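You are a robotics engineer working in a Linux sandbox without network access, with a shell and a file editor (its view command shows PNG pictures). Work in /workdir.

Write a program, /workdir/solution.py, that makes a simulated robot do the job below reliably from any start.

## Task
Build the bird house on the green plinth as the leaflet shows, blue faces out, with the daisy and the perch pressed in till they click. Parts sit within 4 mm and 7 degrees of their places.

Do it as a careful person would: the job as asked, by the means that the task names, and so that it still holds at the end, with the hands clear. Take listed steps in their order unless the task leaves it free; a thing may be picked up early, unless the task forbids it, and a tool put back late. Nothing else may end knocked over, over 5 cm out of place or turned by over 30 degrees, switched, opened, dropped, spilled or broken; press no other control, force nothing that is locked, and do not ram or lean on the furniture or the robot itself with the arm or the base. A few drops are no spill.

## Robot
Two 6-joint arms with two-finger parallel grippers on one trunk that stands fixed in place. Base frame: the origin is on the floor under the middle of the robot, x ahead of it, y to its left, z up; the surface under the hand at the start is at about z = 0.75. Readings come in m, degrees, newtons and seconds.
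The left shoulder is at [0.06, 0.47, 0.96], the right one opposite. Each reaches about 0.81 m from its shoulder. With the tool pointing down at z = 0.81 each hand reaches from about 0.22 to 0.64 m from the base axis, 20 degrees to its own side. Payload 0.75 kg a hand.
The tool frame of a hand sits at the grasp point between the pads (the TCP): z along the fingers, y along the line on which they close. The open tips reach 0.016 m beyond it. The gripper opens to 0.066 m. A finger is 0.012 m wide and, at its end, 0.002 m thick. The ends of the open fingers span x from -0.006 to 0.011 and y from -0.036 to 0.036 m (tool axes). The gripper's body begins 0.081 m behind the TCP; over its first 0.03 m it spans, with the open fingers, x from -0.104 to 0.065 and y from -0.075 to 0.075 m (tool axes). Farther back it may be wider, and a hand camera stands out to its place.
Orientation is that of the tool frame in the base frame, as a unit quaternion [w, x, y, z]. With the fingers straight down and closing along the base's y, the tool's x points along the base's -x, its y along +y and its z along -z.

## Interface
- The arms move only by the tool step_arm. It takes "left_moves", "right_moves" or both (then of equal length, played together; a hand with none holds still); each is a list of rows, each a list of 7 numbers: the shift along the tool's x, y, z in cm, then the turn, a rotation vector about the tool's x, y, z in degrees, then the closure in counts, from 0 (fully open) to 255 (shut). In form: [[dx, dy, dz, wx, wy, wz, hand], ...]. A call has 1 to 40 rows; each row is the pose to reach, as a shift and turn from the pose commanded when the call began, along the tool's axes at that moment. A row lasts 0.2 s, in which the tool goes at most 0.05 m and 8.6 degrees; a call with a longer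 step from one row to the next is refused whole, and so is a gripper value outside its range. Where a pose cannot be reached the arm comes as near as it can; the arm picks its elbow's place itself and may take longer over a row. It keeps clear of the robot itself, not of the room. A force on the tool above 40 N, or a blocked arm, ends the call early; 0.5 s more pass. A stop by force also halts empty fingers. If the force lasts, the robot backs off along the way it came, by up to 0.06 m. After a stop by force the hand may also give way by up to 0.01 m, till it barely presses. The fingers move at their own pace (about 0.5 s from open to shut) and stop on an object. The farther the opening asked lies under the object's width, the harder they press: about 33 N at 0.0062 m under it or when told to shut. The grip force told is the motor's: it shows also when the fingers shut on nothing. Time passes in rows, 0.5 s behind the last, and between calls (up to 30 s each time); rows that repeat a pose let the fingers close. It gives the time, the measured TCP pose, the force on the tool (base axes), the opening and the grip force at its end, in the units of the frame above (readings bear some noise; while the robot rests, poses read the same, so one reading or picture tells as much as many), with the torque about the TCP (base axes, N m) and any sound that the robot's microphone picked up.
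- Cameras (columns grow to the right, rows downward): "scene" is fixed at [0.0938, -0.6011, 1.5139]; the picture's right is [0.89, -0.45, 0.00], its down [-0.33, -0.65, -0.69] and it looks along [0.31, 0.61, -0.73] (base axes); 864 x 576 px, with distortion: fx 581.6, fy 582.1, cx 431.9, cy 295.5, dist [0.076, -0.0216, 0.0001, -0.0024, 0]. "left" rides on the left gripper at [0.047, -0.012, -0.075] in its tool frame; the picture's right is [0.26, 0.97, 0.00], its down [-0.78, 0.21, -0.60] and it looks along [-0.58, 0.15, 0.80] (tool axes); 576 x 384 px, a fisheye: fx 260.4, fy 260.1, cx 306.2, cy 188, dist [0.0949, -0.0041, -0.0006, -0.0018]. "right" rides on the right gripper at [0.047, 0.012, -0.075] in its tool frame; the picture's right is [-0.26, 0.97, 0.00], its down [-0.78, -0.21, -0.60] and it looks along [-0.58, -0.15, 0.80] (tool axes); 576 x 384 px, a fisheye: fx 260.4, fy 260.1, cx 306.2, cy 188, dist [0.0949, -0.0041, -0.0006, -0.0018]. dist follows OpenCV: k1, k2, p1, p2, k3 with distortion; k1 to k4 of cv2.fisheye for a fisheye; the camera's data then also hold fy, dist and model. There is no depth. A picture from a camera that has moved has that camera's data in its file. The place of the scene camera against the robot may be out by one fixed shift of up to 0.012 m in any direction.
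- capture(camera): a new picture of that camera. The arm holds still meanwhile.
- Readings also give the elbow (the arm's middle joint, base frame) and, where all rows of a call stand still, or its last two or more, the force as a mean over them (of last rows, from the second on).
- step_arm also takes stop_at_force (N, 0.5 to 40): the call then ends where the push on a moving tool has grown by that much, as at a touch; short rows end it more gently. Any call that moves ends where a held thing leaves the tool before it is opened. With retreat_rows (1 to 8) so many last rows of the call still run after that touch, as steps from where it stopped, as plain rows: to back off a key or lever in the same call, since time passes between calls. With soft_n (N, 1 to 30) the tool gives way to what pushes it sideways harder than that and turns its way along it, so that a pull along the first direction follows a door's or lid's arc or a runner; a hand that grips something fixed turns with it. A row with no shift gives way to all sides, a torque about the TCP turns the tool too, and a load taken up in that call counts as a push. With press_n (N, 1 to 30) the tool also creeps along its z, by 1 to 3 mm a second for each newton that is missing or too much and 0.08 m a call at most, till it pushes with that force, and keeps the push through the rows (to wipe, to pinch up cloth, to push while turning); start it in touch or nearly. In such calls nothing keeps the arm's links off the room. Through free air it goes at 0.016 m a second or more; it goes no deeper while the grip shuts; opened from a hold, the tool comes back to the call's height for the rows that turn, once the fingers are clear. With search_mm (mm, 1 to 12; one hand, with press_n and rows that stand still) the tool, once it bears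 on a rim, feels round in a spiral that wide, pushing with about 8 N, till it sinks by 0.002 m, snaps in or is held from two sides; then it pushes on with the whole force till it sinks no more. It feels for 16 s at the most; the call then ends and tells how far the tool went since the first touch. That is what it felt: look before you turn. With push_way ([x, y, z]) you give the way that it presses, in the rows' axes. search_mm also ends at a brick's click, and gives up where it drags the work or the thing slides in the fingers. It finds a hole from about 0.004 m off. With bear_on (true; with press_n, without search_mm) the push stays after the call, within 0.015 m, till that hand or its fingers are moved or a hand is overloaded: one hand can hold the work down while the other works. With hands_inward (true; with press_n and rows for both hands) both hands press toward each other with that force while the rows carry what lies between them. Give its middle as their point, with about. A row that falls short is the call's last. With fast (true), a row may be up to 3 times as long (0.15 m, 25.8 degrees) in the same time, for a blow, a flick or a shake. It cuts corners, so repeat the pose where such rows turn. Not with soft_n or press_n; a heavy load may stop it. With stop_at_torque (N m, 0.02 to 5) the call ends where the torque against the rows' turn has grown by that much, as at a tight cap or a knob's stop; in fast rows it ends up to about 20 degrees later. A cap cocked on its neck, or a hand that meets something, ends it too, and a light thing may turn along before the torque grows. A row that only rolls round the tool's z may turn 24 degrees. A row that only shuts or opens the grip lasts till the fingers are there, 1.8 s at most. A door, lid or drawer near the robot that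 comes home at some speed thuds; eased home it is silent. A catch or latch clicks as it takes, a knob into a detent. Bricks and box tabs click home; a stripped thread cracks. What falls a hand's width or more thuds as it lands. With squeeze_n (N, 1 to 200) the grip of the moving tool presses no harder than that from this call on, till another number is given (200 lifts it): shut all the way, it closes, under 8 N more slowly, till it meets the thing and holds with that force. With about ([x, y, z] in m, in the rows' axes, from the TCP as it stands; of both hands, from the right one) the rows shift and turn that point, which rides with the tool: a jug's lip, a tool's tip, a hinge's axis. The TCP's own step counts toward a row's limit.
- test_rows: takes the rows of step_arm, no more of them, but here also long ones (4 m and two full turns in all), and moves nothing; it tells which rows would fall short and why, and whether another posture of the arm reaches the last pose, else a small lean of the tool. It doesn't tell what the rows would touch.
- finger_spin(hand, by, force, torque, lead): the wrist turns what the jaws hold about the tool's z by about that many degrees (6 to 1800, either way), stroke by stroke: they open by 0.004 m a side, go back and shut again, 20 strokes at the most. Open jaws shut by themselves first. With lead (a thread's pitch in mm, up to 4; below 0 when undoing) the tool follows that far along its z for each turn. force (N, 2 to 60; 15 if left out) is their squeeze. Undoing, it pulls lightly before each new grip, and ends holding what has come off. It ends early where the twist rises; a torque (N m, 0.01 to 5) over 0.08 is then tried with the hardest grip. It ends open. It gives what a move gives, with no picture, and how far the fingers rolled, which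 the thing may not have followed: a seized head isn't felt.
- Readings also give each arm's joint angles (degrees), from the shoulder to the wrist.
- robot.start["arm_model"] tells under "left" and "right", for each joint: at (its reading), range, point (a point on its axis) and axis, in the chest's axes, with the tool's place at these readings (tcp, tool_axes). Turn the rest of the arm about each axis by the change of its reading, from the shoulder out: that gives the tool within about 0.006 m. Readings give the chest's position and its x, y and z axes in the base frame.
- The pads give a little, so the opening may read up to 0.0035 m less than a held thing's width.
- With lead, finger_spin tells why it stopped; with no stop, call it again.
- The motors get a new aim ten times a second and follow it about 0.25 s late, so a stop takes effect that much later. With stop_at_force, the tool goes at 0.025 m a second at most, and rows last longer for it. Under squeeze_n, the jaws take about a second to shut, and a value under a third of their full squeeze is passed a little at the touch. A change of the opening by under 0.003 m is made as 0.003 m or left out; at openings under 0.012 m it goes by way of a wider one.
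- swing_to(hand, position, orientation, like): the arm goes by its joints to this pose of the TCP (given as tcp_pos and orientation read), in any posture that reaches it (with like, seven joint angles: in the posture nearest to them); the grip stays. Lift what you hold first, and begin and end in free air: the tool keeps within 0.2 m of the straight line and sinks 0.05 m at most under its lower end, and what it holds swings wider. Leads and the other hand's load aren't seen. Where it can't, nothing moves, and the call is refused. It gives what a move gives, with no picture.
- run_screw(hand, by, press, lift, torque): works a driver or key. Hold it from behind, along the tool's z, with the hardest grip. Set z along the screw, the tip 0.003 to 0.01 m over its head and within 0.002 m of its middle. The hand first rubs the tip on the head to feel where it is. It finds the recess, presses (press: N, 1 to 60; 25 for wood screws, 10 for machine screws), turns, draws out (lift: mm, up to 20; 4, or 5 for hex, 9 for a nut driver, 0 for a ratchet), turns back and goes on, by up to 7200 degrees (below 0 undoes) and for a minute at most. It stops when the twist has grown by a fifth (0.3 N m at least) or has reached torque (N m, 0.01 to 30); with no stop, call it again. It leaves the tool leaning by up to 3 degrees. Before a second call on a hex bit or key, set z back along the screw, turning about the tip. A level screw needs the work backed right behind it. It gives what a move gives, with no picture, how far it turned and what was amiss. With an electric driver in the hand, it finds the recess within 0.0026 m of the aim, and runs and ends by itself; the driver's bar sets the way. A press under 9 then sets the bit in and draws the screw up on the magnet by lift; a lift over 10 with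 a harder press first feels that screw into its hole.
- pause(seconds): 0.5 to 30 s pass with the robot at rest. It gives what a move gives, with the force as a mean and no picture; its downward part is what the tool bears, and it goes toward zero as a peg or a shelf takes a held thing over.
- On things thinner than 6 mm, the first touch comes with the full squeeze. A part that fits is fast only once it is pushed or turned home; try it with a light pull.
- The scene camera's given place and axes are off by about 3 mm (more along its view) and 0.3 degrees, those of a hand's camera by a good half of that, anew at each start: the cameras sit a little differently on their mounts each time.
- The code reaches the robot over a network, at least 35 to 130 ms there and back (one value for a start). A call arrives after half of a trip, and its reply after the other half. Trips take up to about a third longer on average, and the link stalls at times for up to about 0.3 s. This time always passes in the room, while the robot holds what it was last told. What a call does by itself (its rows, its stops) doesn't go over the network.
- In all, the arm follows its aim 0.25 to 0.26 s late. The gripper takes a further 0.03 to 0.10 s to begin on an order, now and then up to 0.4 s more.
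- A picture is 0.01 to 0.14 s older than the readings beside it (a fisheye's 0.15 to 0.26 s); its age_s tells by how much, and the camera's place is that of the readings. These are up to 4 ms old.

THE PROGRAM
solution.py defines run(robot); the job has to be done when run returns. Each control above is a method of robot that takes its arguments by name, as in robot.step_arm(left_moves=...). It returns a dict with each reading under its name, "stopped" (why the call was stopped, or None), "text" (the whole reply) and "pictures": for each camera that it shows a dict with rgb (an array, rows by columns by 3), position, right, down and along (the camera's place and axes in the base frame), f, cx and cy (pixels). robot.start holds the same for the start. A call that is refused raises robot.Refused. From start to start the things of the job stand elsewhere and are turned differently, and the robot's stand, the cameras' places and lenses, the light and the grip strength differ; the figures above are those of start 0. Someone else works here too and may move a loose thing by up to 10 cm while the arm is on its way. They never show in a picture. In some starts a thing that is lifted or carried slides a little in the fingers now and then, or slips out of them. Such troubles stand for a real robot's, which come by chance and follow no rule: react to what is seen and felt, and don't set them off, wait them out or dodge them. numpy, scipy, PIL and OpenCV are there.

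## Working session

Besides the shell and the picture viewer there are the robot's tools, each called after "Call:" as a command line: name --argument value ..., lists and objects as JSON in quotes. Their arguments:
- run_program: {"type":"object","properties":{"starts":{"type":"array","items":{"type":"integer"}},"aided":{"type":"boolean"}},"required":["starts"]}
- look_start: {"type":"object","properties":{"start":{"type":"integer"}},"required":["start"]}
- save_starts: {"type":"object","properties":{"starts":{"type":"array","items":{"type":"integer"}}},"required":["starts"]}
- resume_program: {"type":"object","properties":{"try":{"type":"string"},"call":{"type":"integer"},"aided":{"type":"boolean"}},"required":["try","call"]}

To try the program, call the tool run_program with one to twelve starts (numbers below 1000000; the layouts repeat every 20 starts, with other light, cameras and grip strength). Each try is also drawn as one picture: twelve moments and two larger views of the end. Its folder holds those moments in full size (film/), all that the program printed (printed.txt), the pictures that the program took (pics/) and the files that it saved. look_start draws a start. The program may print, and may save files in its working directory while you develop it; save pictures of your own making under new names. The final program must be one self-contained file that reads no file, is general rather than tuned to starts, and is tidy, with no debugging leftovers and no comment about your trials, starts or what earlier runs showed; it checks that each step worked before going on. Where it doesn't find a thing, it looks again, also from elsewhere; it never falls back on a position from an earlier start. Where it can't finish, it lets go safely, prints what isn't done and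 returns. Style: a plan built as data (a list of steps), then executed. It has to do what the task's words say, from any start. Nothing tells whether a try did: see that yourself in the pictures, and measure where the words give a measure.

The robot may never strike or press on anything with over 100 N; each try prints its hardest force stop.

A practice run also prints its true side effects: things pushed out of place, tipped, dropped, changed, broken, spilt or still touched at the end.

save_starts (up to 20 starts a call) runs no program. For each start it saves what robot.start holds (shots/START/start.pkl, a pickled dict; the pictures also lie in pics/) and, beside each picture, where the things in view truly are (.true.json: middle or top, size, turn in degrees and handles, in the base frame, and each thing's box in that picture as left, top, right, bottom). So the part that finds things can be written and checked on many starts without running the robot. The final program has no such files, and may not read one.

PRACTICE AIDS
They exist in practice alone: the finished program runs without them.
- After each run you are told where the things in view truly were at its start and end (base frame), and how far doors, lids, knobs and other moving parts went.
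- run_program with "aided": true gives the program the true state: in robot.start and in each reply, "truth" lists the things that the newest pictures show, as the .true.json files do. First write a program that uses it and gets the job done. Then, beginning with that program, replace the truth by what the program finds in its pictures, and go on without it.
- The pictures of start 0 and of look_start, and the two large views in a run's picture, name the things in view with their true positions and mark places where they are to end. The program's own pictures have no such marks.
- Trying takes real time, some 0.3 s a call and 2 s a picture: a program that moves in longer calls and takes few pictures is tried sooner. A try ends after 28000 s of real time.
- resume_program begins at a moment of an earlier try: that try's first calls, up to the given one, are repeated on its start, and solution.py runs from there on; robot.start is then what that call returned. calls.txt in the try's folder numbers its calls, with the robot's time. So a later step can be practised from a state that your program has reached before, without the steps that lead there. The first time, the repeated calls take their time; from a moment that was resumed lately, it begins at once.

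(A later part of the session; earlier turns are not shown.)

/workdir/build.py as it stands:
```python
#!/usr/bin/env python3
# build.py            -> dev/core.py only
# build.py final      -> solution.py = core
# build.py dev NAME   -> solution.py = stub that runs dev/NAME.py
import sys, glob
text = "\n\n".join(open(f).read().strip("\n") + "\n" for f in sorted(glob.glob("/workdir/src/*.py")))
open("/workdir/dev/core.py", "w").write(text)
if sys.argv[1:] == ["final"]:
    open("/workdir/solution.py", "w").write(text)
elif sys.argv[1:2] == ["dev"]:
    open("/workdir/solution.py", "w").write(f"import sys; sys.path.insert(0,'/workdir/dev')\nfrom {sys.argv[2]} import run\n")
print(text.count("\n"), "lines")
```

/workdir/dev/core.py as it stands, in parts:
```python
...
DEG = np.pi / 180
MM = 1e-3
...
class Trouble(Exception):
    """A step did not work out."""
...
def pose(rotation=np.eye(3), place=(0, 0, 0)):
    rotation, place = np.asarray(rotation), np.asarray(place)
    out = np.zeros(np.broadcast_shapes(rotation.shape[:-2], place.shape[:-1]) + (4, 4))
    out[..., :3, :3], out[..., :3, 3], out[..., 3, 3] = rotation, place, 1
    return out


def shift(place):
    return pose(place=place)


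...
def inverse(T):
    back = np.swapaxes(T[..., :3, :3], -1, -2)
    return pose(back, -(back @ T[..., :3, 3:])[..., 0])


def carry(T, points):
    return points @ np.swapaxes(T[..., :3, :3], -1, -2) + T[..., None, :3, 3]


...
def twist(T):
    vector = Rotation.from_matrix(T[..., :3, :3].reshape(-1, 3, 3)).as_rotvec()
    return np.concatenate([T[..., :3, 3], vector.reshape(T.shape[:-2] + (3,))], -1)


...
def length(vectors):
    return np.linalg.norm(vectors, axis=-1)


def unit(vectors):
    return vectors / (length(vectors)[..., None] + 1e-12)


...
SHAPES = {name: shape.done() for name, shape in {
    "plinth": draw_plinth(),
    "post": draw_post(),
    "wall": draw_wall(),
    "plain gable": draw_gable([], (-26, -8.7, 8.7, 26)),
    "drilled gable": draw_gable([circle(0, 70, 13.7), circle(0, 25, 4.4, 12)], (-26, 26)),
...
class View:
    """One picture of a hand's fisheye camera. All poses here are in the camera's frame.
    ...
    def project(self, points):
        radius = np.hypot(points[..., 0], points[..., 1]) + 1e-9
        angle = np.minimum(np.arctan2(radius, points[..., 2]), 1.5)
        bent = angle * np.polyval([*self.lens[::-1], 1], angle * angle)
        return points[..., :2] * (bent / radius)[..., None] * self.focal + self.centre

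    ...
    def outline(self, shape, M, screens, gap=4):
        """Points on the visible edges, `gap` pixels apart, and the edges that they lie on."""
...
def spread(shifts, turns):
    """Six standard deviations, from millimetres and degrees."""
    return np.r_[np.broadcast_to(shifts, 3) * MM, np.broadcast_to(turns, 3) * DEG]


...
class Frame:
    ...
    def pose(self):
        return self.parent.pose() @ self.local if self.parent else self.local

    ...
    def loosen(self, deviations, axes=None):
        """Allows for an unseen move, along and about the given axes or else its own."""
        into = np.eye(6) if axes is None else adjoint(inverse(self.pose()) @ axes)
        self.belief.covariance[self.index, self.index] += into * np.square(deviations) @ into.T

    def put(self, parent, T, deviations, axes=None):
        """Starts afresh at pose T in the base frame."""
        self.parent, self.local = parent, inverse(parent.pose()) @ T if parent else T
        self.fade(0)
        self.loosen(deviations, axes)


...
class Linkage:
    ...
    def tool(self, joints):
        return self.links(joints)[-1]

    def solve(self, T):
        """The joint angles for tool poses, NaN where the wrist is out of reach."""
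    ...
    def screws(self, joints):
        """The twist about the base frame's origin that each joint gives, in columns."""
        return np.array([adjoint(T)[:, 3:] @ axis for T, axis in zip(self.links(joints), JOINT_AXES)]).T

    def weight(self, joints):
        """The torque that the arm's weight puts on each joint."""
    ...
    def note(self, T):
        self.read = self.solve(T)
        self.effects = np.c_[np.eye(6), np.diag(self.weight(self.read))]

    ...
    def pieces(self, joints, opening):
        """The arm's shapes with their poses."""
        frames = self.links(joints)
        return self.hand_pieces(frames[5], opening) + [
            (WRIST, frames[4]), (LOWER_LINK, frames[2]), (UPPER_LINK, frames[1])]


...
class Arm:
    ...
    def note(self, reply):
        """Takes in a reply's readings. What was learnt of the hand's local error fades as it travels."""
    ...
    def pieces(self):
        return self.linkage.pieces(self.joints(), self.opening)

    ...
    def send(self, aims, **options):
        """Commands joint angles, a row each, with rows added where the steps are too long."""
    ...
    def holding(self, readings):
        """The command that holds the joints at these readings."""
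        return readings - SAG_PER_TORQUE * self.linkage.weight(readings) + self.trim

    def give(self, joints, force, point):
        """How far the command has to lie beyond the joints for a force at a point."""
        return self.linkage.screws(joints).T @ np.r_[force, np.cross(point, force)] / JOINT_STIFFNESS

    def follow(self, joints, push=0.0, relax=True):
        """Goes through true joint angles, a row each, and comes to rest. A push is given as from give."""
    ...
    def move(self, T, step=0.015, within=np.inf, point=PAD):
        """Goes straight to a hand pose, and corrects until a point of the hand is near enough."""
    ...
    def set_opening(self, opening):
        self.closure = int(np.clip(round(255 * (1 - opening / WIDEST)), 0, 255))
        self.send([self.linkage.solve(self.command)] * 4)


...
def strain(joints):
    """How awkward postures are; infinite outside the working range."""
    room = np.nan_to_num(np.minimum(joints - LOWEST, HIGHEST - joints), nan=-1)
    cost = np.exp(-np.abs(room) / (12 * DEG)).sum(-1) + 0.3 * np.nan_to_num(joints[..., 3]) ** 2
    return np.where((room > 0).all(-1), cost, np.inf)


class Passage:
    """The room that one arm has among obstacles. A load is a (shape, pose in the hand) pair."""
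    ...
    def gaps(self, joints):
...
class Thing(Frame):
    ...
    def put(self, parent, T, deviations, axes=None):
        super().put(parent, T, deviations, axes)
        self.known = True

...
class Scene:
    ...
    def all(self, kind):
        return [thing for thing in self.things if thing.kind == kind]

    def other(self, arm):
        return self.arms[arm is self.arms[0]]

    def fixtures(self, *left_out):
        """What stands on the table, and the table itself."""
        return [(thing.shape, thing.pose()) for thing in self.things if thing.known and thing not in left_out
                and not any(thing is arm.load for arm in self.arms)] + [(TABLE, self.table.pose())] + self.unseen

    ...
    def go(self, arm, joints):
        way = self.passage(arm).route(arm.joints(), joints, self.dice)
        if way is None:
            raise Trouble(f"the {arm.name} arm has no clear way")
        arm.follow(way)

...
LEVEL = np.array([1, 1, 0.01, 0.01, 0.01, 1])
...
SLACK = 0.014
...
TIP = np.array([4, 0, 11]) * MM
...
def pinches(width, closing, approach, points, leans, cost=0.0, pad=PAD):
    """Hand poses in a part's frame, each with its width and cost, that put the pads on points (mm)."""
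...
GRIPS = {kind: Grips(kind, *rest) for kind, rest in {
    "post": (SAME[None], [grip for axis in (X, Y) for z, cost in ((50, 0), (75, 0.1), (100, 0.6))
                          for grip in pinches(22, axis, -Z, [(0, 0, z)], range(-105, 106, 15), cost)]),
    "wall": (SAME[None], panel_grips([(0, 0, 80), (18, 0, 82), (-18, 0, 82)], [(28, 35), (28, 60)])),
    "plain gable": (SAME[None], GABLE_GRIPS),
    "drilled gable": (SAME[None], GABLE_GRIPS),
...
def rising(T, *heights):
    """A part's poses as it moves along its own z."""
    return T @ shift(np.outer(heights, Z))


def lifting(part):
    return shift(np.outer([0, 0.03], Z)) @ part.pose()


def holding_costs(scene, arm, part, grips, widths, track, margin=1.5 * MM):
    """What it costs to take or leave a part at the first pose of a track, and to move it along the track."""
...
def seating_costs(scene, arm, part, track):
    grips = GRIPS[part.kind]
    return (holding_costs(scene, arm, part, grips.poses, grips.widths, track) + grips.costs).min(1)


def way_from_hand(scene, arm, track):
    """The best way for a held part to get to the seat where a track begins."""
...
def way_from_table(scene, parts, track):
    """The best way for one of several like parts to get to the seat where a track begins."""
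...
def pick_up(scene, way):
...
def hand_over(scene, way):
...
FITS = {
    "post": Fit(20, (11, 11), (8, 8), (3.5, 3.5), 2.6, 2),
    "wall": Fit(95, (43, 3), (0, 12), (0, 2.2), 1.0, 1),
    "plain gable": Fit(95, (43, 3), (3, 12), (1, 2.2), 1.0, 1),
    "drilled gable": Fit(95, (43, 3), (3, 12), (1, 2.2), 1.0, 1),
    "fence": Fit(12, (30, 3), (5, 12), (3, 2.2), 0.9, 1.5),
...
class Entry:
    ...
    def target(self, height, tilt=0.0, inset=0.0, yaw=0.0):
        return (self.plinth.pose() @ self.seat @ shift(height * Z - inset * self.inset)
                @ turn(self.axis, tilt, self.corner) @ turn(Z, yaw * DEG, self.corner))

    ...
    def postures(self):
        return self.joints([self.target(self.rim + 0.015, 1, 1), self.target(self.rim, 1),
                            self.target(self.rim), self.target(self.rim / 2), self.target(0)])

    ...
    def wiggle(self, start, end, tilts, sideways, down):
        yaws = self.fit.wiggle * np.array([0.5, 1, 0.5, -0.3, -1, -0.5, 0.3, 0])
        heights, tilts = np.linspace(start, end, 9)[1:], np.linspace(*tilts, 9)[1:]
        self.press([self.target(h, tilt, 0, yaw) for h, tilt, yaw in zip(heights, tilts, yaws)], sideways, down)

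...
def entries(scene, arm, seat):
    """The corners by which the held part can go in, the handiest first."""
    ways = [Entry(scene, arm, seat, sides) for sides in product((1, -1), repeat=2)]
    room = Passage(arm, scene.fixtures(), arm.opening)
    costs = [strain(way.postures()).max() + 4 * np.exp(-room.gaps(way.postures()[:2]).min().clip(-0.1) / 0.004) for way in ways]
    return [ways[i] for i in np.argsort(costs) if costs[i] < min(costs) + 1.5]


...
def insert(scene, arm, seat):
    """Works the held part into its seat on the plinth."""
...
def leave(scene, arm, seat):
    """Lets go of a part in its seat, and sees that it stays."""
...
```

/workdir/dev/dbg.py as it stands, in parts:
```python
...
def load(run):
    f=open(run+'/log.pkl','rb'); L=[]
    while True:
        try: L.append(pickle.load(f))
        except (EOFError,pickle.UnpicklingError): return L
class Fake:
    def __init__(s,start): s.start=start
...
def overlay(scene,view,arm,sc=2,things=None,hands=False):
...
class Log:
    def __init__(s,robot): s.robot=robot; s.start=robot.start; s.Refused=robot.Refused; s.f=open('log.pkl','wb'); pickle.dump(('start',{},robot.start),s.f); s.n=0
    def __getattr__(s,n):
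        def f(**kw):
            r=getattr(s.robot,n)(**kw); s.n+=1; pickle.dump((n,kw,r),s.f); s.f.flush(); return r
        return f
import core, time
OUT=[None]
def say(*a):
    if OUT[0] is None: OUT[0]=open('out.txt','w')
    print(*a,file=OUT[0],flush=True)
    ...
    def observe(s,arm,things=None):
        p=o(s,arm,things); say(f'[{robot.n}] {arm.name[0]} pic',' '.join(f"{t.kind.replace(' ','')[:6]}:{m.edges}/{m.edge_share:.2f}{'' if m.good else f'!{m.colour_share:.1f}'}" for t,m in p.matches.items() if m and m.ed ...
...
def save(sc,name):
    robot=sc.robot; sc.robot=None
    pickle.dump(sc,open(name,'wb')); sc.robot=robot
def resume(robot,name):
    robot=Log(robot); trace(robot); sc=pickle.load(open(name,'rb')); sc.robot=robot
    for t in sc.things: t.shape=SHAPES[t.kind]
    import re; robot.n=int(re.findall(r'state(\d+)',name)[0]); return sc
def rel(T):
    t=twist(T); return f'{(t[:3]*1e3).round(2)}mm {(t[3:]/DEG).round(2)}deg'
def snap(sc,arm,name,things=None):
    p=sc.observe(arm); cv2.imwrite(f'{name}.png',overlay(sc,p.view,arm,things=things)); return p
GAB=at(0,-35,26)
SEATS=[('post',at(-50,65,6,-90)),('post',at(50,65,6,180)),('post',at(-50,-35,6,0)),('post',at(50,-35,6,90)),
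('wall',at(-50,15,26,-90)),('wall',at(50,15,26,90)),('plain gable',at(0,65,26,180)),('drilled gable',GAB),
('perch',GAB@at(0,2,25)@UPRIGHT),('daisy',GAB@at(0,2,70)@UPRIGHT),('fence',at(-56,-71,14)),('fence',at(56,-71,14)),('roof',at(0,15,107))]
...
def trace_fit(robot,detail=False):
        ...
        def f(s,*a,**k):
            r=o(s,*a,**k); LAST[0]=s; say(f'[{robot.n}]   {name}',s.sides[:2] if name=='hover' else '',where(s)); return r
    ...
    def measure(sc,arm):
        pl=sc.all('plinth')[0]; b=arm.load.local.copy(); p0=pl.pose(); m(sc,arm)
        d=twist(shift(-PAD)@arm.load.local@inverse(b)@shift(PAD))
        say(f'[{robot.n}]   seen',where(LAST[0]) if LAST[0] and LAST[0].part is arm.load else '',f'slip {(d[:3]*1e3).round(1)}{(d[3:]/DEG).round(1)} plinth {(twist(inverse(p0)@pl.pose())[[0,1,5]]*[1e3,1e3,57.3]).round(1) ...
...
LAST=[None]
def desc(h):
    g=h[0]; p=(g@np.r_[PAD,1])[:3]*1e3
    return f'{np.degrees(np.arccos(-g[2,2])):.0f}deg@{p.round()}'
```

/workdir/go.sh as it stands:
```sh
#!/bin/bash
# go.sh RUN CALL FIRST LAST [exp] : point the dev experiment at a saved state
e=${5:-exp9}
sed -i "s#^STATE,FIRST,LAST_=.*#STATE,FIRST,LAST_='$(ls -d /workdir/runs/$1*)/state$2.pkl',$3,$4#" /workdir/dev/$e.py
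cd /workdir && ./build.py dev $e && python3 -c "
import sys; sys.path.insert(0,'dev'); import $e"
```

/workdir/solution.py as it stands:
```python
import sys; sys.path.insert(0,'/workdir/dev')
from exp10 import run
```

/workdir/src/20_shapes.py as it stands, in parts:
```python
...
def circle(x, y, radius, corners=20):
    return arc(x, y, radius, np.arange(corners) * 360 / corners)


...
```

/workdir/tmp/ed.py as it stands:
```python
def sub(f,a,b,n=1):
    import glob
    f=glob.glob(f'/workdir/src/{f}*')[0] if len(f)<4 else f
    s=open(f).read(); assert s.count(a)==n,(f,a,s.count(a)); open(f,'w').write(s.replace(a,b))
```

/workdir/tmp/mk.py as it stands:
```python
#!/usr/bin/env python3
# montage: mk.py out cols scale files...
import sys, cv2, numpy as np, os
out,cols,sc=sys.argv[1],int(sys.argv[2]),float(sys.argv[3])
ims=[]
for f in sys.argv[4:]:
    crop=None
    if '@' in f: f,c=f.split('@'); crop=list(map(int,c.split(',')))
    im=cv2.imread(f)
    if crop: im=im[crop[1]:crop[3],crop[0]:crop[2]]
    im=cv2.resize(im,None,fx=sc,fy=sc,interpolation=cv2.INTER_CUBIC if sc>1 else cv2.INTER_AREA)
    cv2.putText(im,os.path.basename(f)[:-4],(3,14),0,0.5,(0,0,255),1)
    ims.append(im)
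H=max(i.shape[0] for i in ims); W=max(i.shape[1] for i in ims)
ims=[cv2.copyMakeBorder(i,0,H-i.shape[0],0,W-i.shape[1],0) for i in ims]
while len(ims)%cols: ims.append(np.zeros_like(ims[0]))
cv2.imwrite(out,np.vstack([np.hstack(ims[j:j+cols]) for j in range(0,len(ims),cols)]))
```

```bash
cd /workdir && python3 - <<'EOF'
import sys; sys.path.insert(0,'tmp')
from ed import sub
sub('76', 'pinches(52, X, -Z, [(0, 0, 13)]', 'pinches(52, X, -Z, [(0, 0, 14.5)]')
sub('76', '''pinches(11.2, X, -Z, [(0, 0, 17)], range(-130, -39, 10), 0, TIP)
              + pinches(16, X, -Z, [(0, 0, 41)], range(-60, 1, 15), 1.5, TIP)),''', '''pinches(11.2, X, -Z, [(0, 0, 17), (0, 0, 26)], range(-120, -39, 10), 0, TIP)
              + pinches(16, X, -Z, [(0, 0, 42)], range(-120, 1, 15), 1.5, TIP)),''')
sub('76', 'np.outer([0, 0.03], Z)', 'np.outer([0.002, 0.03], Z)')
EOF
./build.py; cat > tmp/p3.py <<'EOF'
import sys; sys.path.insert(0,'dev')
from dbg import *
sc=pickle.load(open('runs/028_start0/state565.pkl','rb'))
for t in sc.things: t.shape=SHAPES[t.kind]
pl=sc.all('plinth')[0]
for kind,seat in SEATS[8:10]:
    track=rising(pl.pose()@seat,0,.008,.02); g=GRIPS[kind]; part=sc.all(kind)[0]
    if kind=='daisy': part.local=shift(-.004*Z)@part.local
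    cols=[seating_costs(sc,a,part,track) for a in sc.arms]+[holding_costs(sc,sc.arms[1],part,g.poses,g.widths,lifting(part)).min(1)]
    for p,*c in zip(g.poses,*cols):
        if np.isfinite(c).any(): print(kind,desc((p[0],0))+('+' if p[0][0,1]>0 else '-'),np.round(c,1))
    w=way_from_table(sc,[part],track); print(w.cost,w.arm and w.arm.name,w.hold and desc(w.hold),w.next_hold and desc(w.next_hold))
print(rel(inverse(sc.all('right board')[0].pose())@sc.all('perch')[0].pose()))
EOF
python3 tmp/p3.py
```

```text
1785 lines
perch 60deg@[ 0.  5. 19.]- [1.5 1.7 inf]
perch 50deg@[ 0.  4. 19.]- [1.7 1.9 inf]
perch 40deg@[ 0.  4. 20.]- [1.9 2.1 inf]
perch 70deg@[ 0.  5. 27.]- [1.6 1.7 inf]
perch 60deg@[ 0.  4. 29.]+ [2.8 2.4 inf]
perch 60deg@[ 0.  5. 28.]- [1.1 1.2 inf]
perch 50deg@[ 0.  4. 28.]- [0.8 0.9 inf]
perch 40deg@[ 0.  4. 29.]- [1.  1.1 inf]
perch 120deg@[ 0.  4. 39.]- [inf inf 2.9]
perch 105deg@[ 0.  5. 40.]- [inf inf 2.8]
perch 90deg@[ 0.  5. 43.]+ [inf inf  3.]
perch 90deg@[ 0.  5. 41.]- [inf inf 2.7]
perch 75deg@[ 0.  5. 42.]- [2.3 2.2 inf]
perch 60deg@[ 0.  5. 44.]- [2.3 2.4 inf]
perch 45deg@[ 0.  4. 45.]- [2.4 3.1 inf]
11.749532619658511 right 105deg@[ 2.  4. 40.] 60deg@[-2. -5. 19.]
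daisy 40deg@[ 0.  2. 19.]+ [inf inf 2.4]
daisy 30deg@[ 0.  2. 19.]+ [inf inf 1.5]
daisy 20deg@[ 0.  1. 20.]+ [inf inf 0.7]
daisy 10deg@[ 0. -0. 20.]+ [inf inf 0.6]
daisy 0deg@[ 0. -1. 20.]+ [inf inf 0.5]
daisy 10deg@[ 0. -2. 19.]+ [inf inf 0.5]
daisy 20deg@[ 0. -3. 19.]+ [inf inf 0.8]
daisy 30deg@[ 0. -3. 18.]+ [inf 3.6 1.5]
daisy 40deg@[ 0. -4. 18.]+ [inf 5.5 3.3]
daisy 50deg@[ 0. -4. 17.]+ [inf inf 3.4]
5.14495586938571 right 30deg@[-2. -2. 18.] None
[143.8  -56.86  15.17]mm [ 86.21 -14.21   2.11]deg
```

```bash
cd /workdir && python3 - <<'EOF'
import sys; sys.path.insert(0,'tmp')
from ed import sub
sub('80', '''class Entry:
''', '''@dataclass
class Seat:
    """Where a part belongs on another thing."""
    base: Thing
    local: np.ndarray

    def pose(self):
        return self.base.pose() @ self.local


class Entry:
''')
sub('80', '''    def __init__(self, scene, arm, seat, sides):
        self.arm, self.part, self.seat, (self.plinth,) = arm, arm.load, seat, scene.all("plinth")
''', '''    def __init__(self, arm, seat, sides):
        self.arm, self.part, self.seat = arm, arm.load, seat
''')
sub('80', "(self.plinth.pose() @ self.seat @ shift", "(self.seat.pose() @ shift")
sub('80', "Entry(scene, arm, seat, sides)", "Entry(arm, seat, sides)")
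sub('80', "part.put(plinth, plinth.pose() @ seat, spread", "part.put(seat.base, seat.pose(), spread")
sub('80', '''def watch(scene, entry, ways, before):
    """Brings the free hand's camera to the opening, out of the working arm's way."""
    arm = entry.arm
    reserved = [piece for way in ways for joints in way.postures() for piece in arm.linkage.pieces(joints, arm.opening + SLACK)[:5]]
''', '''def swept(ways):
    """The room that the working arm needs for these entries."""
    arm = ways[0].arm
    return [piece for way in ways for joints in way.postures() for piece in arm.linkage.pieces(joints, arm.opening + SLACK)[:5]]


def watch(scene, entry, reserved, before):
    """Brings the free hand's camera to the opening, out of the working arm's way."""
    arm = entry.arm
''')
sub('80', "watch(scene, entry, ways, before)\n            measure", "watch(scene, entry, swept(ways), before)\n            measure")
sub('70', '''        reply = getattr(self.robot, control)(**arguments)
''', '''        reply = getattr(self.robot, control)(**arguments)
        self.clicks += "click" in reply["text"]
''')
sub('70', '''        self.dice = np.random.default_rng(0)
''', '''        self.dice = np.random.default_rng(0)
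        self.clicks = 0
''')
EOF
cat > src/82_pressing.py <<'EOF'
# ------------------------------------------------------------------------------------ push fits

FINGERTIP = np.array([4, 0, 16]) * MM


def foothold(scene, arm, reserved):
    """A posture in which shut fingers can bear down on the plinth's rim, clear of the reserved room."""
    (plinth,), dice, count = scene.all("plinth"), scene.dice, 4000
    spots = np.c_[dice.choice([-78, 78], count), dice.uniform(-30, 30, count), np.full(count, 26)] * MM
    toward = unit(dice.normal(size=(count, 3)) * [0.5, 0.5, 0] - Z)
    across = unit(np.cross(toward, dice.normal(size=(count, 3))))
    hands = plinth.pose() @ pose(np.stack([across, np.cross(toward, across), toward], -1), spots) @ shift(-FINGERTIP)
    joints = arm.linkage.solve(shift(0.012 * Z) @ hands)
    costs = strain(joints) + 3 * toward[:, 2] + 0.1 * length(joints - arm.joints())
    best = np.argsort(costs)[:min(600, np.isfinite(costs).sum())]
    best = best[Passage(arm, scene.fixtures(), 0).gaps(joints[best]) > 0.008]
    best = best[Passage(arm, reserved, 0).gaps(joints[best]) > 0.015]
    if not len(best):
        raise Trouble(f"the {arm.name} hand finds no place to hold the plinth")
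    costs[best] += 0.3 * length([arm.linkage.screws(q)[3:, [3]].T[0] @ np.cross(arm.linkage.tool(q)[:3, 2], Z) for q in joints[best]][::1] * np.ones((1, 1)).T) * 0
    return hands[best[0]]


def bear_down(arm, hand, start, end):
    """Changes the force with which the fingertips bear on what is under them."""
    joints = arm.linkage.solve(hand)
    push = arm.give(joints, -Z, carry(hand, FINGERTIP[None])[0])
    arm.follow(np.tile(joints, (6, 1)), np.outer(np.linspace(start, end, 6), push), relax=False)
EOF
sed -i '/costs\[best\] += 0.3/d' src/82_pressing.py
python3 - <<'EOF'
s=open('/workdir/dev/dbg.py').read()
s=s.replace("    import re; robot.n=","    sc.clicks=getattr(sc,'clicks',0)\n    import re; robot.n=")
s=s.replace("return f\nimport core","return f\nimport core",1)
s=s.replace("s.f.flush(); return r","s.f.flush()\n            for line in r['text'].split('\\n'):\n                if any(w in line for w in('sound','click','thud','stopped','heard')): say(f'[{s.n}] >>>',line)\n            return r")
s+='''
def seat_of(sc,i):
    kind,T=SEATS[i]; pl=sc.all('plinth')[0]
    return Seat(sc.all('drilled gable')[0],inverse(GAB)@T) if kind in('perch','daisy') else Seat(pl,T)
def fetch(sc,i):
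    kind=SEATS[i][0]; seat=seat_of(sc,i); d=FITS[kind].depth*MM if kind in FITS else .03; pl=sc.all('plinth')[0]
    track=rising(seat.pose(),0,d/2,d+.012)
    w=way_from_table(sc,[t for t in sc.all(kind) if t.parent is not pl],track); say(f'=== {kind} way {w.cost:.1f}',w.arm.name,desc(w.hold),w.next_hold and desc(w.next_hold))
    pick_up(sc,w); arm=w.arm; say('in hand vs plan',rel(w.hold[0]@w.part.local),arm.opening)
    save(sc,f'state{sc.robot.n}.pkl')
    while (w:=way_from_hand(sc,arm,track)).next_hold:
        say('hand over',desc(w.next_hold)); hand_over(sc,w); arm=sc.other(arm); say('in hand vs plan',rel(w.next_hold[0]@w.part.local),arm.opening)
    say(f'[{sc.robot.n}] cost {w.cost:.1f}'); save(sc,f'state{sc.robot.n}.pkl')
    return arm,Seat(seat.base,seat.local@w.symmetry)
'''
open('/workdir/dev/dbg.py','w').write(s)
EOF
cat > dev/exp9.py <<'EOF'
from dbg import *
STATE,FIRST,LAST_='',0,6
def run(robot):
    sc=resume(robot,STATE); robot=sc.robot; trace_fit(robot,True); pl=sc.all('plinth')[0]
    try:
      for i in range(FIRST,LAST_):
        arm,seat=fetch(sc,i); part=arm.load
        core.insert(sc,arm,seat); leave(sc,arm,seat); say(f'[{robot.n}] done',rel(inverse(seat.local)@part.local))
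        save(sc,f'state{robot.n}.pkl')
    finally: save(sc,f'last.pkl')
EOF
cat > dev/exp11.py <<'EOF'
from dbg import *
STATE,FIRST,LAST_='',0,6
def run(robot):
    sc=resume(robot,STATE); robot=sc.robot; trace_fit(robot,True); pl=sc.all('plinth')[0]
    arm,seat=fetch(sc,FIRST); o=sc.other(arm)
    ways=entries(sc,arm,seat); e=LAST[0]=ways[0]; say([w.sides for w in ways])
    sc.go(arm,e.joints([e.target(e.rim+.02,1,1)])[0]); before=[]
    watch(sc,e,swept(ways),before); core.measure(sc,arm); snap(sc,o,'obs'); snap(sc,arm,'own')
    o.set_opening(0); H=foothold(sc,o,swept(ways)); say('foot',rel(inverse(pl.pose())@H@shift(FINGERTIP)),o.linkage.solve(H)/DEG)
    sc.go(o,o.linkage.solve(shift(.02*Z)@H)); core.measure(sc,arm)
    o.move(shift(.004*Z)@H,.005,1.5*MM); bear_down(o,H,0,22); say('down',rel(inverse(H)@o.hand.pose()),o.reply[o.name+'_ft_force'])
    core.measure(sc,arm); snap(sc,o,'obs2')
    save(sc,f'state{robot.n}.pkl')
EOF
./go.sh 028 565 8 9 exp11
```

```text
1831 lines
```

Call:
resume_program --try "028_start0" --call 565 --aided true

```text
start 0: the program ran to its end; ended at 1141 s after 65 calls; force stops 0; side effects: house plinth is still touched; house perch is still touched; picture: runs/029_start0/film.png
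truly, at the start (base frame, m): bird house plinth middle [0.429, 0.044, 0.763], turned -77.0 degrees; grooved post middle [0.388, 0.292, 0.82], turned -84.0 degrees; grooved post middle [0.467, 0.3, 0.82], turned 6.0 degrees; grooved post middle [0.394, 0.227, 0.82], turned -84.0 degrees; grooved post middle [0.474, 0.236, 0.82], turned -174.0 degrees; side wall middle [0.343, 0.408, 0.81], turned -84.0 degrees; side wall middle [0.391, 0.413, 0.81], turned -84.0 degrees; drilled gable middle [0.442, 0.418, 0.841], turned -84.0 degrees; plain gable middle [0.487, 0.423, 0.841], turned -84.0 degrees; picket fence middle [0.438, -0.333, 0.792], turned -90.0 degrees; picket fence middle [0.491, -0.333, 0.792], turned -90.0 degrees; pitched roof middle [0.452, -0.173, 0.809], turned -90.0 degrees; daisy ring middle [0.364, -0.285, 0.767], turned -90.0 degrees; perch peg middle [0.351, -0.373, 0.767], turned 79.0 degrees; parts board middle [0.432, -0.233, 0.761], turned -90.0 degrees; leaflet middle [0.65, -0.19, 0.883], turned -90.0 degrees
truly, at the end (base frame, m): bird house plinth middle [0.427, 0.048, 0.763], turned -75.0 degrees; grooved post middle [0.503, 0.016, 0.813], turned 105.0 degrees; grooved post middle [0.381, 0.088, 0.813], turned -75.0 degrees; grooved post middle [0.478, 0.113, 0.813], turned -165.0 degrees; grooved post middle [0.406, -0.01, 0.813], turned 15.0 degrees; side wall middle [0.428, 0.1, 0.823], turned -166.0 degrees; side wall middle [0.454, 0.003, 0.823], turned 15.0 degrees; drilled gable middle [0.393, 0.04, 0.854], turned -76.0 degrees; plain gable middle [0.49, 0.064, 0.854], turned 105.0 degrees; picket fence middle [0.437, -0.333, 0.792], turned -90.0 degrees; picket fence middle [0.49, -0.333, 0.792], turned -90.0 degrees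; pitched roof middle [0.452, -0.173, 0.809], turned -90.0 degrees; daisy ring middle [0.364, -0.285, 0.767], turned -90.0 degrees; perch peg middle [0.346, 0.028, 0.801], turned 1.0 degrees; parts board middle [0.432, -0.233, 0.761], turned -90.0 degrees; leaflet middle [0.65, -0.19, 0.883], turned -90.0 degrees
```

```bash
cd /workdir && cat > out.sh <<'EOF'
#!/bin/bash
# out.sh RUN [keep-pattern]: out.txt with picture lines cut down to the named kinds
f=$(ls -d /workdir/runs/$1*|head -1)/out.txt
if [ -z "$2" ]; then grep -v ' pic ' $f; else python3 - "$f" "$2" <<'P'
import sys,re
for l in open(sys.argv[1]):
    l=l.rstrip()
    if ' pic ' in l or l.endswith(' pic'):
        w=l.split(); l=' '.join(w[:3]+[x for x in w[3:] if re.match(sys.argv[2],x)])
    print(l)
P
fi | cut -c1-150
EOF
chmod +x out.sh; ./out.sh 029 'perch|drille|plinth'
```

```text
=== perch way 8.0 right 90deg@[ 0.  5. 43.] None
[569] r pic perch:68/0.81
[573] r pic perch:76/0.89
[581] r pic perch:68/0.83
in hand vs plan [0.78 0.05 0.6 ]mm [ 1.18 -0.73 -0.17]deg 0.0141
hand over 60deg@[-0. -5. 19.]
[587] l pic perch:43/0.89
[590] l pic perch:51/0.86
[600] l pic perch:45/0.89
in hand vs plan [-0.19  0.6  -1.86]mm [-0.27  0.52  0.02]deg 0.0095
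[601] cost 1.5
[array([1, 1, 0]), array([-1,  1,  0])]
[606] r pic plinth:122/0.94 drille:115/0.79
[608] l pic plinth:382/0.93 perch:45/0.88
[608]   seen [-2.7 -3.5 21.2][-9.5 9.5 -0.8] slip [-0.  -0.1 -0.1][ 0.  -0.3  0. ] plinth [0.2 0.  0.1]
[610] r pic plinth:129/0.90 drille:115/0.77
[612] l pic plinth:403/0.93 perch:45/0.89
foot [78.   20.26 26.  ]mm [  75.85 -139.19  -27.57]deg [40.22 50.05 68.03 27.9  45.92 42.11]
[616] r pic plinth:91/0.91
[618] l pic plinth:396/0.94 perch:46/0.89
[618]   seen [-3. -4.2 21. ][-10.3  9.6 -0.7] slip [-0.1 -0.  -0.1][ 0.1 -0.7  0.1] plinth [ 0.1 -0.1  0. ]
down [-0.28  0.01 -1.23]mm [ 2.7  -2.61 -6.14]deg [4.1, 7.7, 26.5]
[626] r pic plinth:57/0.95
[628] l pic plinth:403/0.96 perch:46/0.88
[628]   seen [-2.9 -4.6 21.1][-10.8  9.6 -0.7] slip [-0.1 -0.  -0.1][ 0.  -0.4  0.1] plinth [ 0.2  0.1 -0.1]
[630] r pic plinth:57/0.95
```

```bash
cd /workdir && python3 tmp/mk.py tmp/a.png 2 0.66 runs/029_start0/obs.png runs/029_start0/own.png runs/029_start0/obs2.png $(ls runs/029_start0/film/* | tail -1)
```

```text
(no output)
```

View /workdir/tmp/a.png

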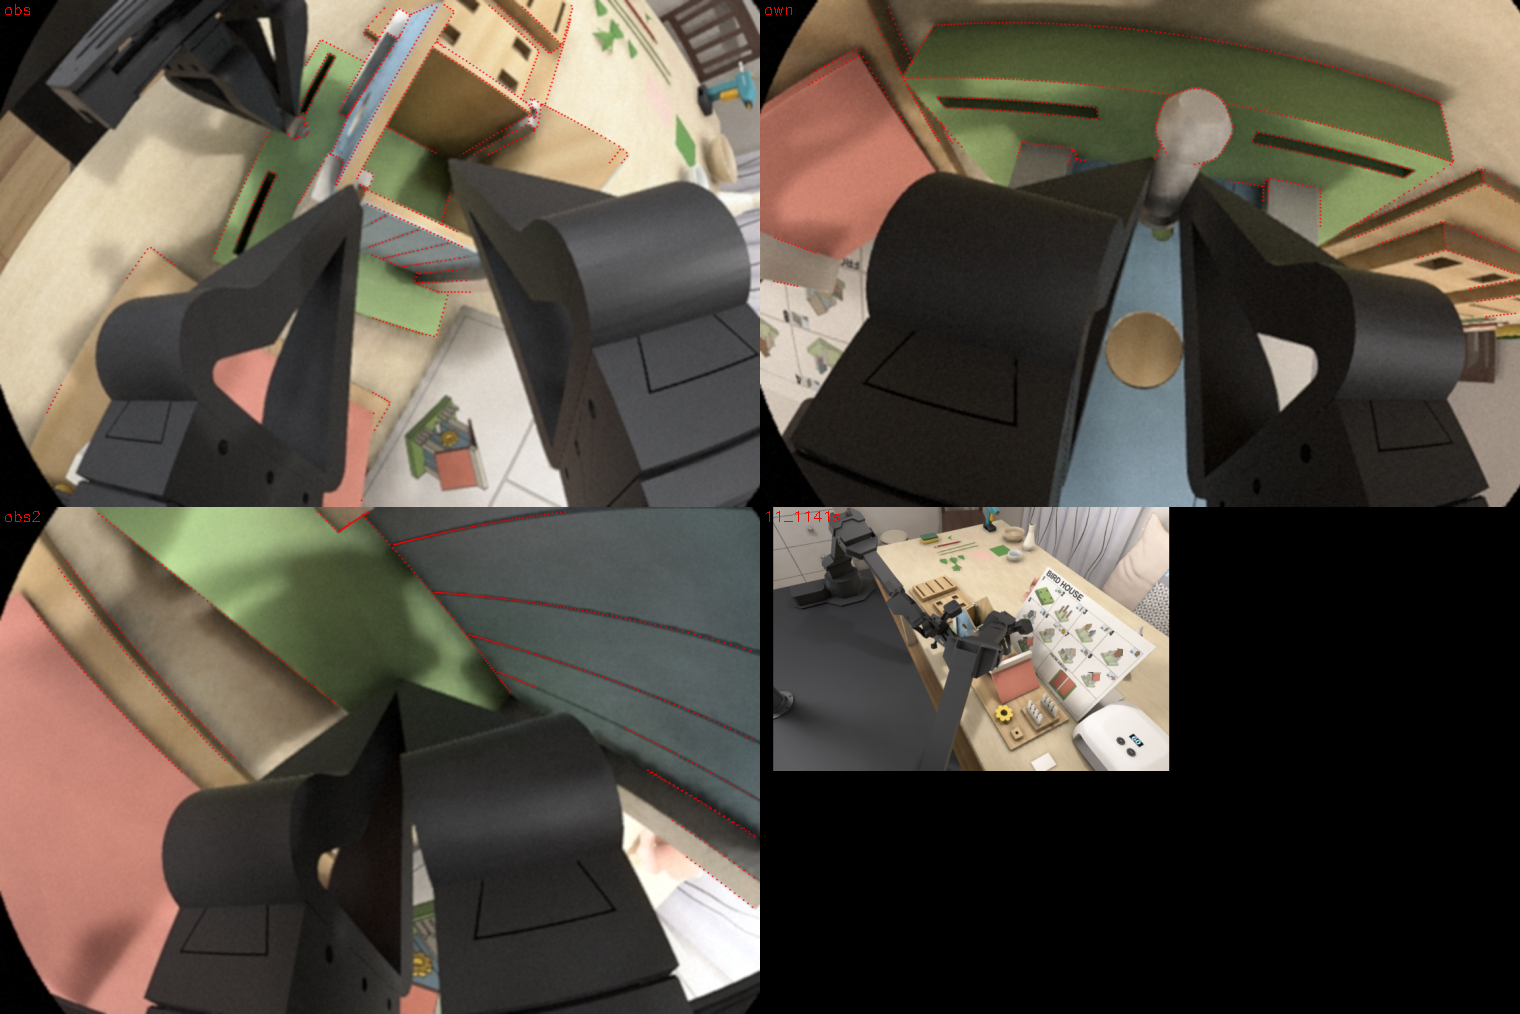

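```bash
cd /workdir; python3 - <<'EOF'
import sys; sys.path.insert(0,'dev')
from dbg import *
sc=pickle.load(open('runs/029_start0/state632.pkl' if False else __import__('glob').glob('runs/029_start0/state63*.pkl')[0],'rb')); o=sc.arms[1]
L=load('runs/029_start0'); lk=o.linkage
print(__import__('glob').glob('runs/029_start0/state*.pkl'))
cmd=lk.solve(o.command)
for n,kw,r in L[-10:]:
    if 'right_ft_force' not in r: continue
    o.note(r); q=lk.read; f=np.array(r['right_ft_force']); t=np.array(r['right_ft_torque']); p=o.reading[:3,3]
    tau=lk.screws(q).T@np.r_[f,t+np.cross(p,f)]; d=(o.holding(q)-cmd)
    print(n,f,t,'tau',tau,'defl',d/DEG,'K',(tau/d).round())
H=o.hand.pose(); print(o.give(lk.read,-22*Z,carry(o.reading,FINGERTIP[None])[0])/DEG)
EOF
```

```text
['runs/029_start0/state601.pkl', 'runs/029_start0/state630.pkl', 'runs/029_start0/state581.pkl']
step_arm [ 0.2  0.3 -0.3] [-0.02 -0.06  0.01] tau [ 0.04  0.09 -0.04 -0.05 -0.08 -0.04] defl [ 0.24 -3.67 -1.56  8.01 -1.1   0.54] K [11. -1.  2. -0.  4. -4.]
step_arm [-0.5  0.6 -0.4] [ 0.01 -0.07 -0.04] tau [ 0.43  0.18  0.07  0.06 -0.01  0.  ] defl [-0.01 -3.63 -1.4   8.13 -1.01  0.2 ] K [-2004.    -3.    -3.     0.     1.     1.]
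step_arm [-1.   0.4 -0.8] [ 0.08 -0.12 -0.06] tau [0.54 0.42 0.28 0.07 0.03 0.  ] defl [ 0.13 -3.72 -1.35  7.39 -1.1   1.13] K [231.  -6. -12.   1.  -2.   0.]
step_arm [ 4.1  7.7 26.5] [ 0.33  0.04 -0.02] tau [  1.33 -17.47 -11.61   2.11  -2.86   0.06] defl [ 1.32 -3.66 -2.25  1.96 -0.96 -0.19] K [ 58. 274. 296.  62. 171. -17.]
pause [ 3.8  7.2 26.7] [ 0.34 -0.05 -0.09] tau [  1.19 -17.57 -11.57   2.06  -2.89   0.08] defl [ 1.37 -3.69 -2.21  1.75 -0.99 -0.13] K [ 50. 273. 300.  67. 166. -35.]
pause [ 2.8  7.1 26.4] [ 0.35 -0.06 -0.08] tau [  1.6  -17.27 -11.24   2.09  -2.71   0.07] defl [ 1.39 -3.76 -2.07  1.68 -1.16 -0.11] K [ 66. 263. 310.  71. 134. -38.]
pause [ 2.1  7.1 27. ] [ 0.32 -0.09 -0.06] tau [  1.93 -17.54 -11.27   2.11  -2.62   0.04] defl [ 1.42 -3.75 -2.12  1.52 -1.07  0.03] K [ 78. 268. 304.  80. 141.  64.]
[ 0.    2.87  1.86 -6.47  1.81 -0.2 ]
```

```bash
cd /workdir && cat > dev/exp12.py <<'EOF'
from dbg import *
STATE,FIRST,LAST_='',0,6
def run(robot):
    sc=resume(robot,STATE); robot=sc.robot; pl=sc.all('plinth')[0]; arm,o=sc.arms; lk=o.linkage
    arm.move(shift(-.03*pl.pose()[:3,1])@arm.hand.pose())
    q0=lk.read.copy(); K=np.array([58,270,290,70,150,60.]); D=[]
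    def cmd(f,extra=0):
        tau=lk.screws(q0).T@np.r_[f,np.cross(carry(lk.tool(q0),FINGERTIP[None])[0],f)]
        c=o.holding(q0)+tau/K+extra; o.send([c]*5); r=o.reply
        f=np.array(r['right_ft_force']); t=np.array(r['right_ft_torque'])
        D.append((c,lk.read.copy(),lk.screws(lk.read).T@np.r_[f,t+np.cross(o.reading[:3,3],f)],lk.weight(lk.read))); return f
    for i in range(40): cmd(-sc.dice.uniform(12,26)*Z,sc.dice.normal(size=6)*[1,.1,.1,.8,.4,1.5]*DEG)
    pickle.dump(D,open('D.pkl','wb'))
    cmd(-25*Z); pl.loosen(spread(5,2)*LEVEL); sc.observe(arm); p0=pl.pose(); y=p0[:3,1]
    for F in (4,8,12,16,20,24):
        f=cmd(-25*Z+F*y); pl.loosen(spread(3,1)*LEVEL); sc.observe(arm)
        say(F,'force',(f@p0[:3,:3]).round(1),'tip',((carry(o.reading,FINGERTIP[None])-carry(lk.tool(q0),FINGERTIP[None]))[0]@p0[:3,:3]*1e3).round(1),'plinth',rel(inverse(p0)@pl.pose()))
        if length(twist(inverse(p0)@pl.pose())[:3])>.008: break
EOF
./go.sh 029 630 8 9 exp12
```

```text
1831 lines
```

Call:
resume_program --try "029_start0" --call 630 --aided true

```text
start 0: the program ran to its end; ended at 1233 s after 62 calls; force stops 0; side effects: house right board is still touched; house perch is still touched; house roof is still touched; picture: runs/030_start0/film.png
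truly, at the start (base frame, m): bird house plinth middle [0.429, 0.044, 0.763], turned -77.0 degrees; grooved post middle [0.388, 0.292, 0.82], turned -84.0 degrees; grooved post middle [0.467, 0.3, 0.82], turned 6.0 degrees; grooved post middle [0.394, 0.227, 0.82], turned -84.0 degrees; grooved post middle [0.474, 0.236, 0.82], turned -174.0 degrees; side wall middle [0.343, 0.408, 0.81], turned -84.0 degrees; side wall middle [0.391, 0.413, 0.81], turned -84.0 degrees; drilled gable middle [0.442, 0.418, 0.841], turned -84.0 degrees; plain gable middle [0.487, 0.423, 0.841], turned -84.0 degrees; picket fence middle [0.438, -0.333, 0.792], turned -90.0 degrees; picket fence middle [0.491, -0.333, 0.792], turned -90.0 degrees; pitched roof middle [0.452, -0.173, 0.809], turned -90.0 degrees; daisy ring middle [0.364, -0.285, 0.767], turned -90.0 degrees; perch peg middle [0.351, -0.373, 0.767], turned 79.0 degrees; parts board middle [0.432, -0.233, 0.761], turned -90.0 degrees; leaflet middle [0.65, -0.19, 0.883], turned -90.0 degrees
truly, at the end (base frame, m): bird house plinth middle [0.429, 0.047, 0.763], turned -75.0 degrees; grooved post middle [0.504, 0.016, 0.813], turned 105.0 degrees; grooved post middle [0.382, 0.087, 0.813], turned -75.0 degrees; grooved post middle [0.479, 0.113, 0.813], turned -165.0 degrees; grooved post middle [0.408, -0.01, 0.813], turned 15.0 degrees; side wall middle [0.429, 0.1, 0.823], turned -166.0 degrees; side wall middle [0.455, 0.003, 0.823], turned 16.0 degrees; drilled gable middle [0.394, 0.039, 0.854], turned -75.0 degrees; plain gable middle [0.491, 0.064, 0.854], turned 105.0 degrees; picket fence middle [0.437, -0.333, 0.792], turned -90.0 degrees; picket fence middle [0.49, -0.333, 0.792], turned -90.0 degrees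; pitched roof middle [0.47, -0.213, 0.809], turned -95.0 degrees; daisy ring middle [0.365, -0.291, 0.767], turned -112.0 degrees; perch peg middle [0.317, 0.02, 0.801], turned 1.0 degrees; leaflet middle [0.65, -0.19, 0.883], turned -90.0 degrees; parts board middle [0.432, -0.233, 0.761], turned -90.0 degrees
```

```bash
cd /workdir && ./out.sh 030; python3 - <<'EOF'
import pickle,numpy as np
np.set_printoptions(precision=2,suppress=True)
c,q,t,w=map(np.array,zip(*pickle.load(open('runs/030_start0/D.pkl','rb'))))
for j in range(6):
    d=c[:,j]-q[:,j]; A=np.c_[t[:,j],np.ones(len(d))]; k=np.linalg.lstsq(A,d,rcond=None)[0]; k2=np.polyfit(d,t[:,j],1)
    print(j,'K',round(1/k[0],1),round(k2[0],1),'offset deg',round(k[1]*57.3,2),'weight',w[0,j].round(2),'res deg',round((d-A@k).std()*57.3,2),'sd d',round(d.std()*57.3,2),'sd t',t[:,j].std().round(2),'sd q',round(q[:,j].std()*57.3,2))
EOF
```

```text
4 force [ 1.5 -8.7 23.6] tip [ 0.2 -0.4  0.2] plinth [-0.    0.06  0.  ]mm [ 0.   -0.   -0.02]deg
8 force [-2.3 -4.9 25.9] tip [0.2 0.1 0.1] plinth [ 0.03  0.25 -0.01]mm [ 0.   -0.    0.06]deg
12 force [-2.9 -9.7 21.5] tip [0.8 0.4 0.4] plinth [ 0.22  0.46 -0.01]mm [ 0.01 -0.    0.11]deg
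16 force [-6.8 -5.  18.1] tip [15.1 12.4  0.2] plinth [ 0.73  0.68 -0.01]mm [ 0.01 -0.    0.15]deg
20 force [-2.6  3.3  5.5] tip [ 66.4  35.  -16. ] plinth [0.85 0.78 0.  ]mm [ 0.01 -0.    0.2 ]deg
24 force [ 0.2 -4.   4.4] tip [ 73.5  39.  -16.5] plinth [0.92 0.76 0.01]mm [ 0.01 -0.01  0.2 ]deg
0 K -71.0 -63.4 offset deg -0.11 weight 0.0 res deg 0.35 sd d 1.08 sd t 1.27 sd q 0.16
1 K -359.9 -282.7 offset deg -0.4 weight 9.35 res deg 0.23 sd d 0.49 sd t 2.74 sd q 0.16
2 K -433.3 -146.5 offset deg 0.03 weight 3.74 res deg 0.36 sd d 0.44 sd t 1.93 sd q 0.32
3 K -63.6 -43.3 offset deg 0.31 weight -0.19 res deg 0.23 sd d 0.41 sd t 0.37 sd q 0.6
4 K -259.1 -61.4 offset deg -0.02 weight 0.21 res deg 0.33 sd d 0.38 sd t 0.84 sd q 0.34
5 K -33.7 -2.5 offset deg -0.21 weight -0.0 res deg 0.32 sd d 0.33 sd t 0.05 sd q 1.31
```

```bash
cd /workdir; python3 - <<'EOF'
import sys; sys.path.insert(0,'tmp')
from ed import sub
sub('60','np.array([43, 265, 227, 10.4, 37.1, 10.4])','np.array([66, 280, 280, 62, 140, 50])')
sub('80','self.wiggle(floor, floor, tilts, 0.6, 1)','self.wiggle(floor, floor, tilts, 1, 1)')
EOF
./build.py; cat > tmp/v1.py <<'EOF'
import sys; sys.path.insert(0,'dev')
from dbg import *
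sc=pickle.load(open('runs/029_start0/state630.pkl','rb')); L=load('runs/029_start0')
for t in sc.things: t.shape=SHAPES[t.kind]
a=sc.arms[0]; p=[r['pictures']['left'] for n,kw,r in L if 'left' in r['pictures']][-1]
v=View(p,a.cast); v.rgb=255*(v.rgb/255)**.55
im=overlay(sc,v,a,sc=4,hands=True); raw=cv2.resize(np.uint8(v.rgb[...,::-1]),None,fx=4,fy=4,interpolation=cv2.INTER_CUBIC)
M=inverse(a.camera.pose())@a.load.pose(); P,_=v.outline(a.load.shape,M,[],gap=2)
for u in v.project(carry(M,P)): cv2.circle(im,tuple(np.int32(((u+.5)*4-.5)).tolist()),1,(255,0,0),-1)
cv2.imwrite('tmp/a.png',np.hstack([raw[200:1400,900:1600],im[200:1400,900:1600]]))
print(rel(a.load.local),a.opening)
EOF
python3 tmp/v1.py
```

```text
1831 lines
[-12.63  -0.37  20.24]mm [89.36 90.01 54.31]deg 0.0095
```

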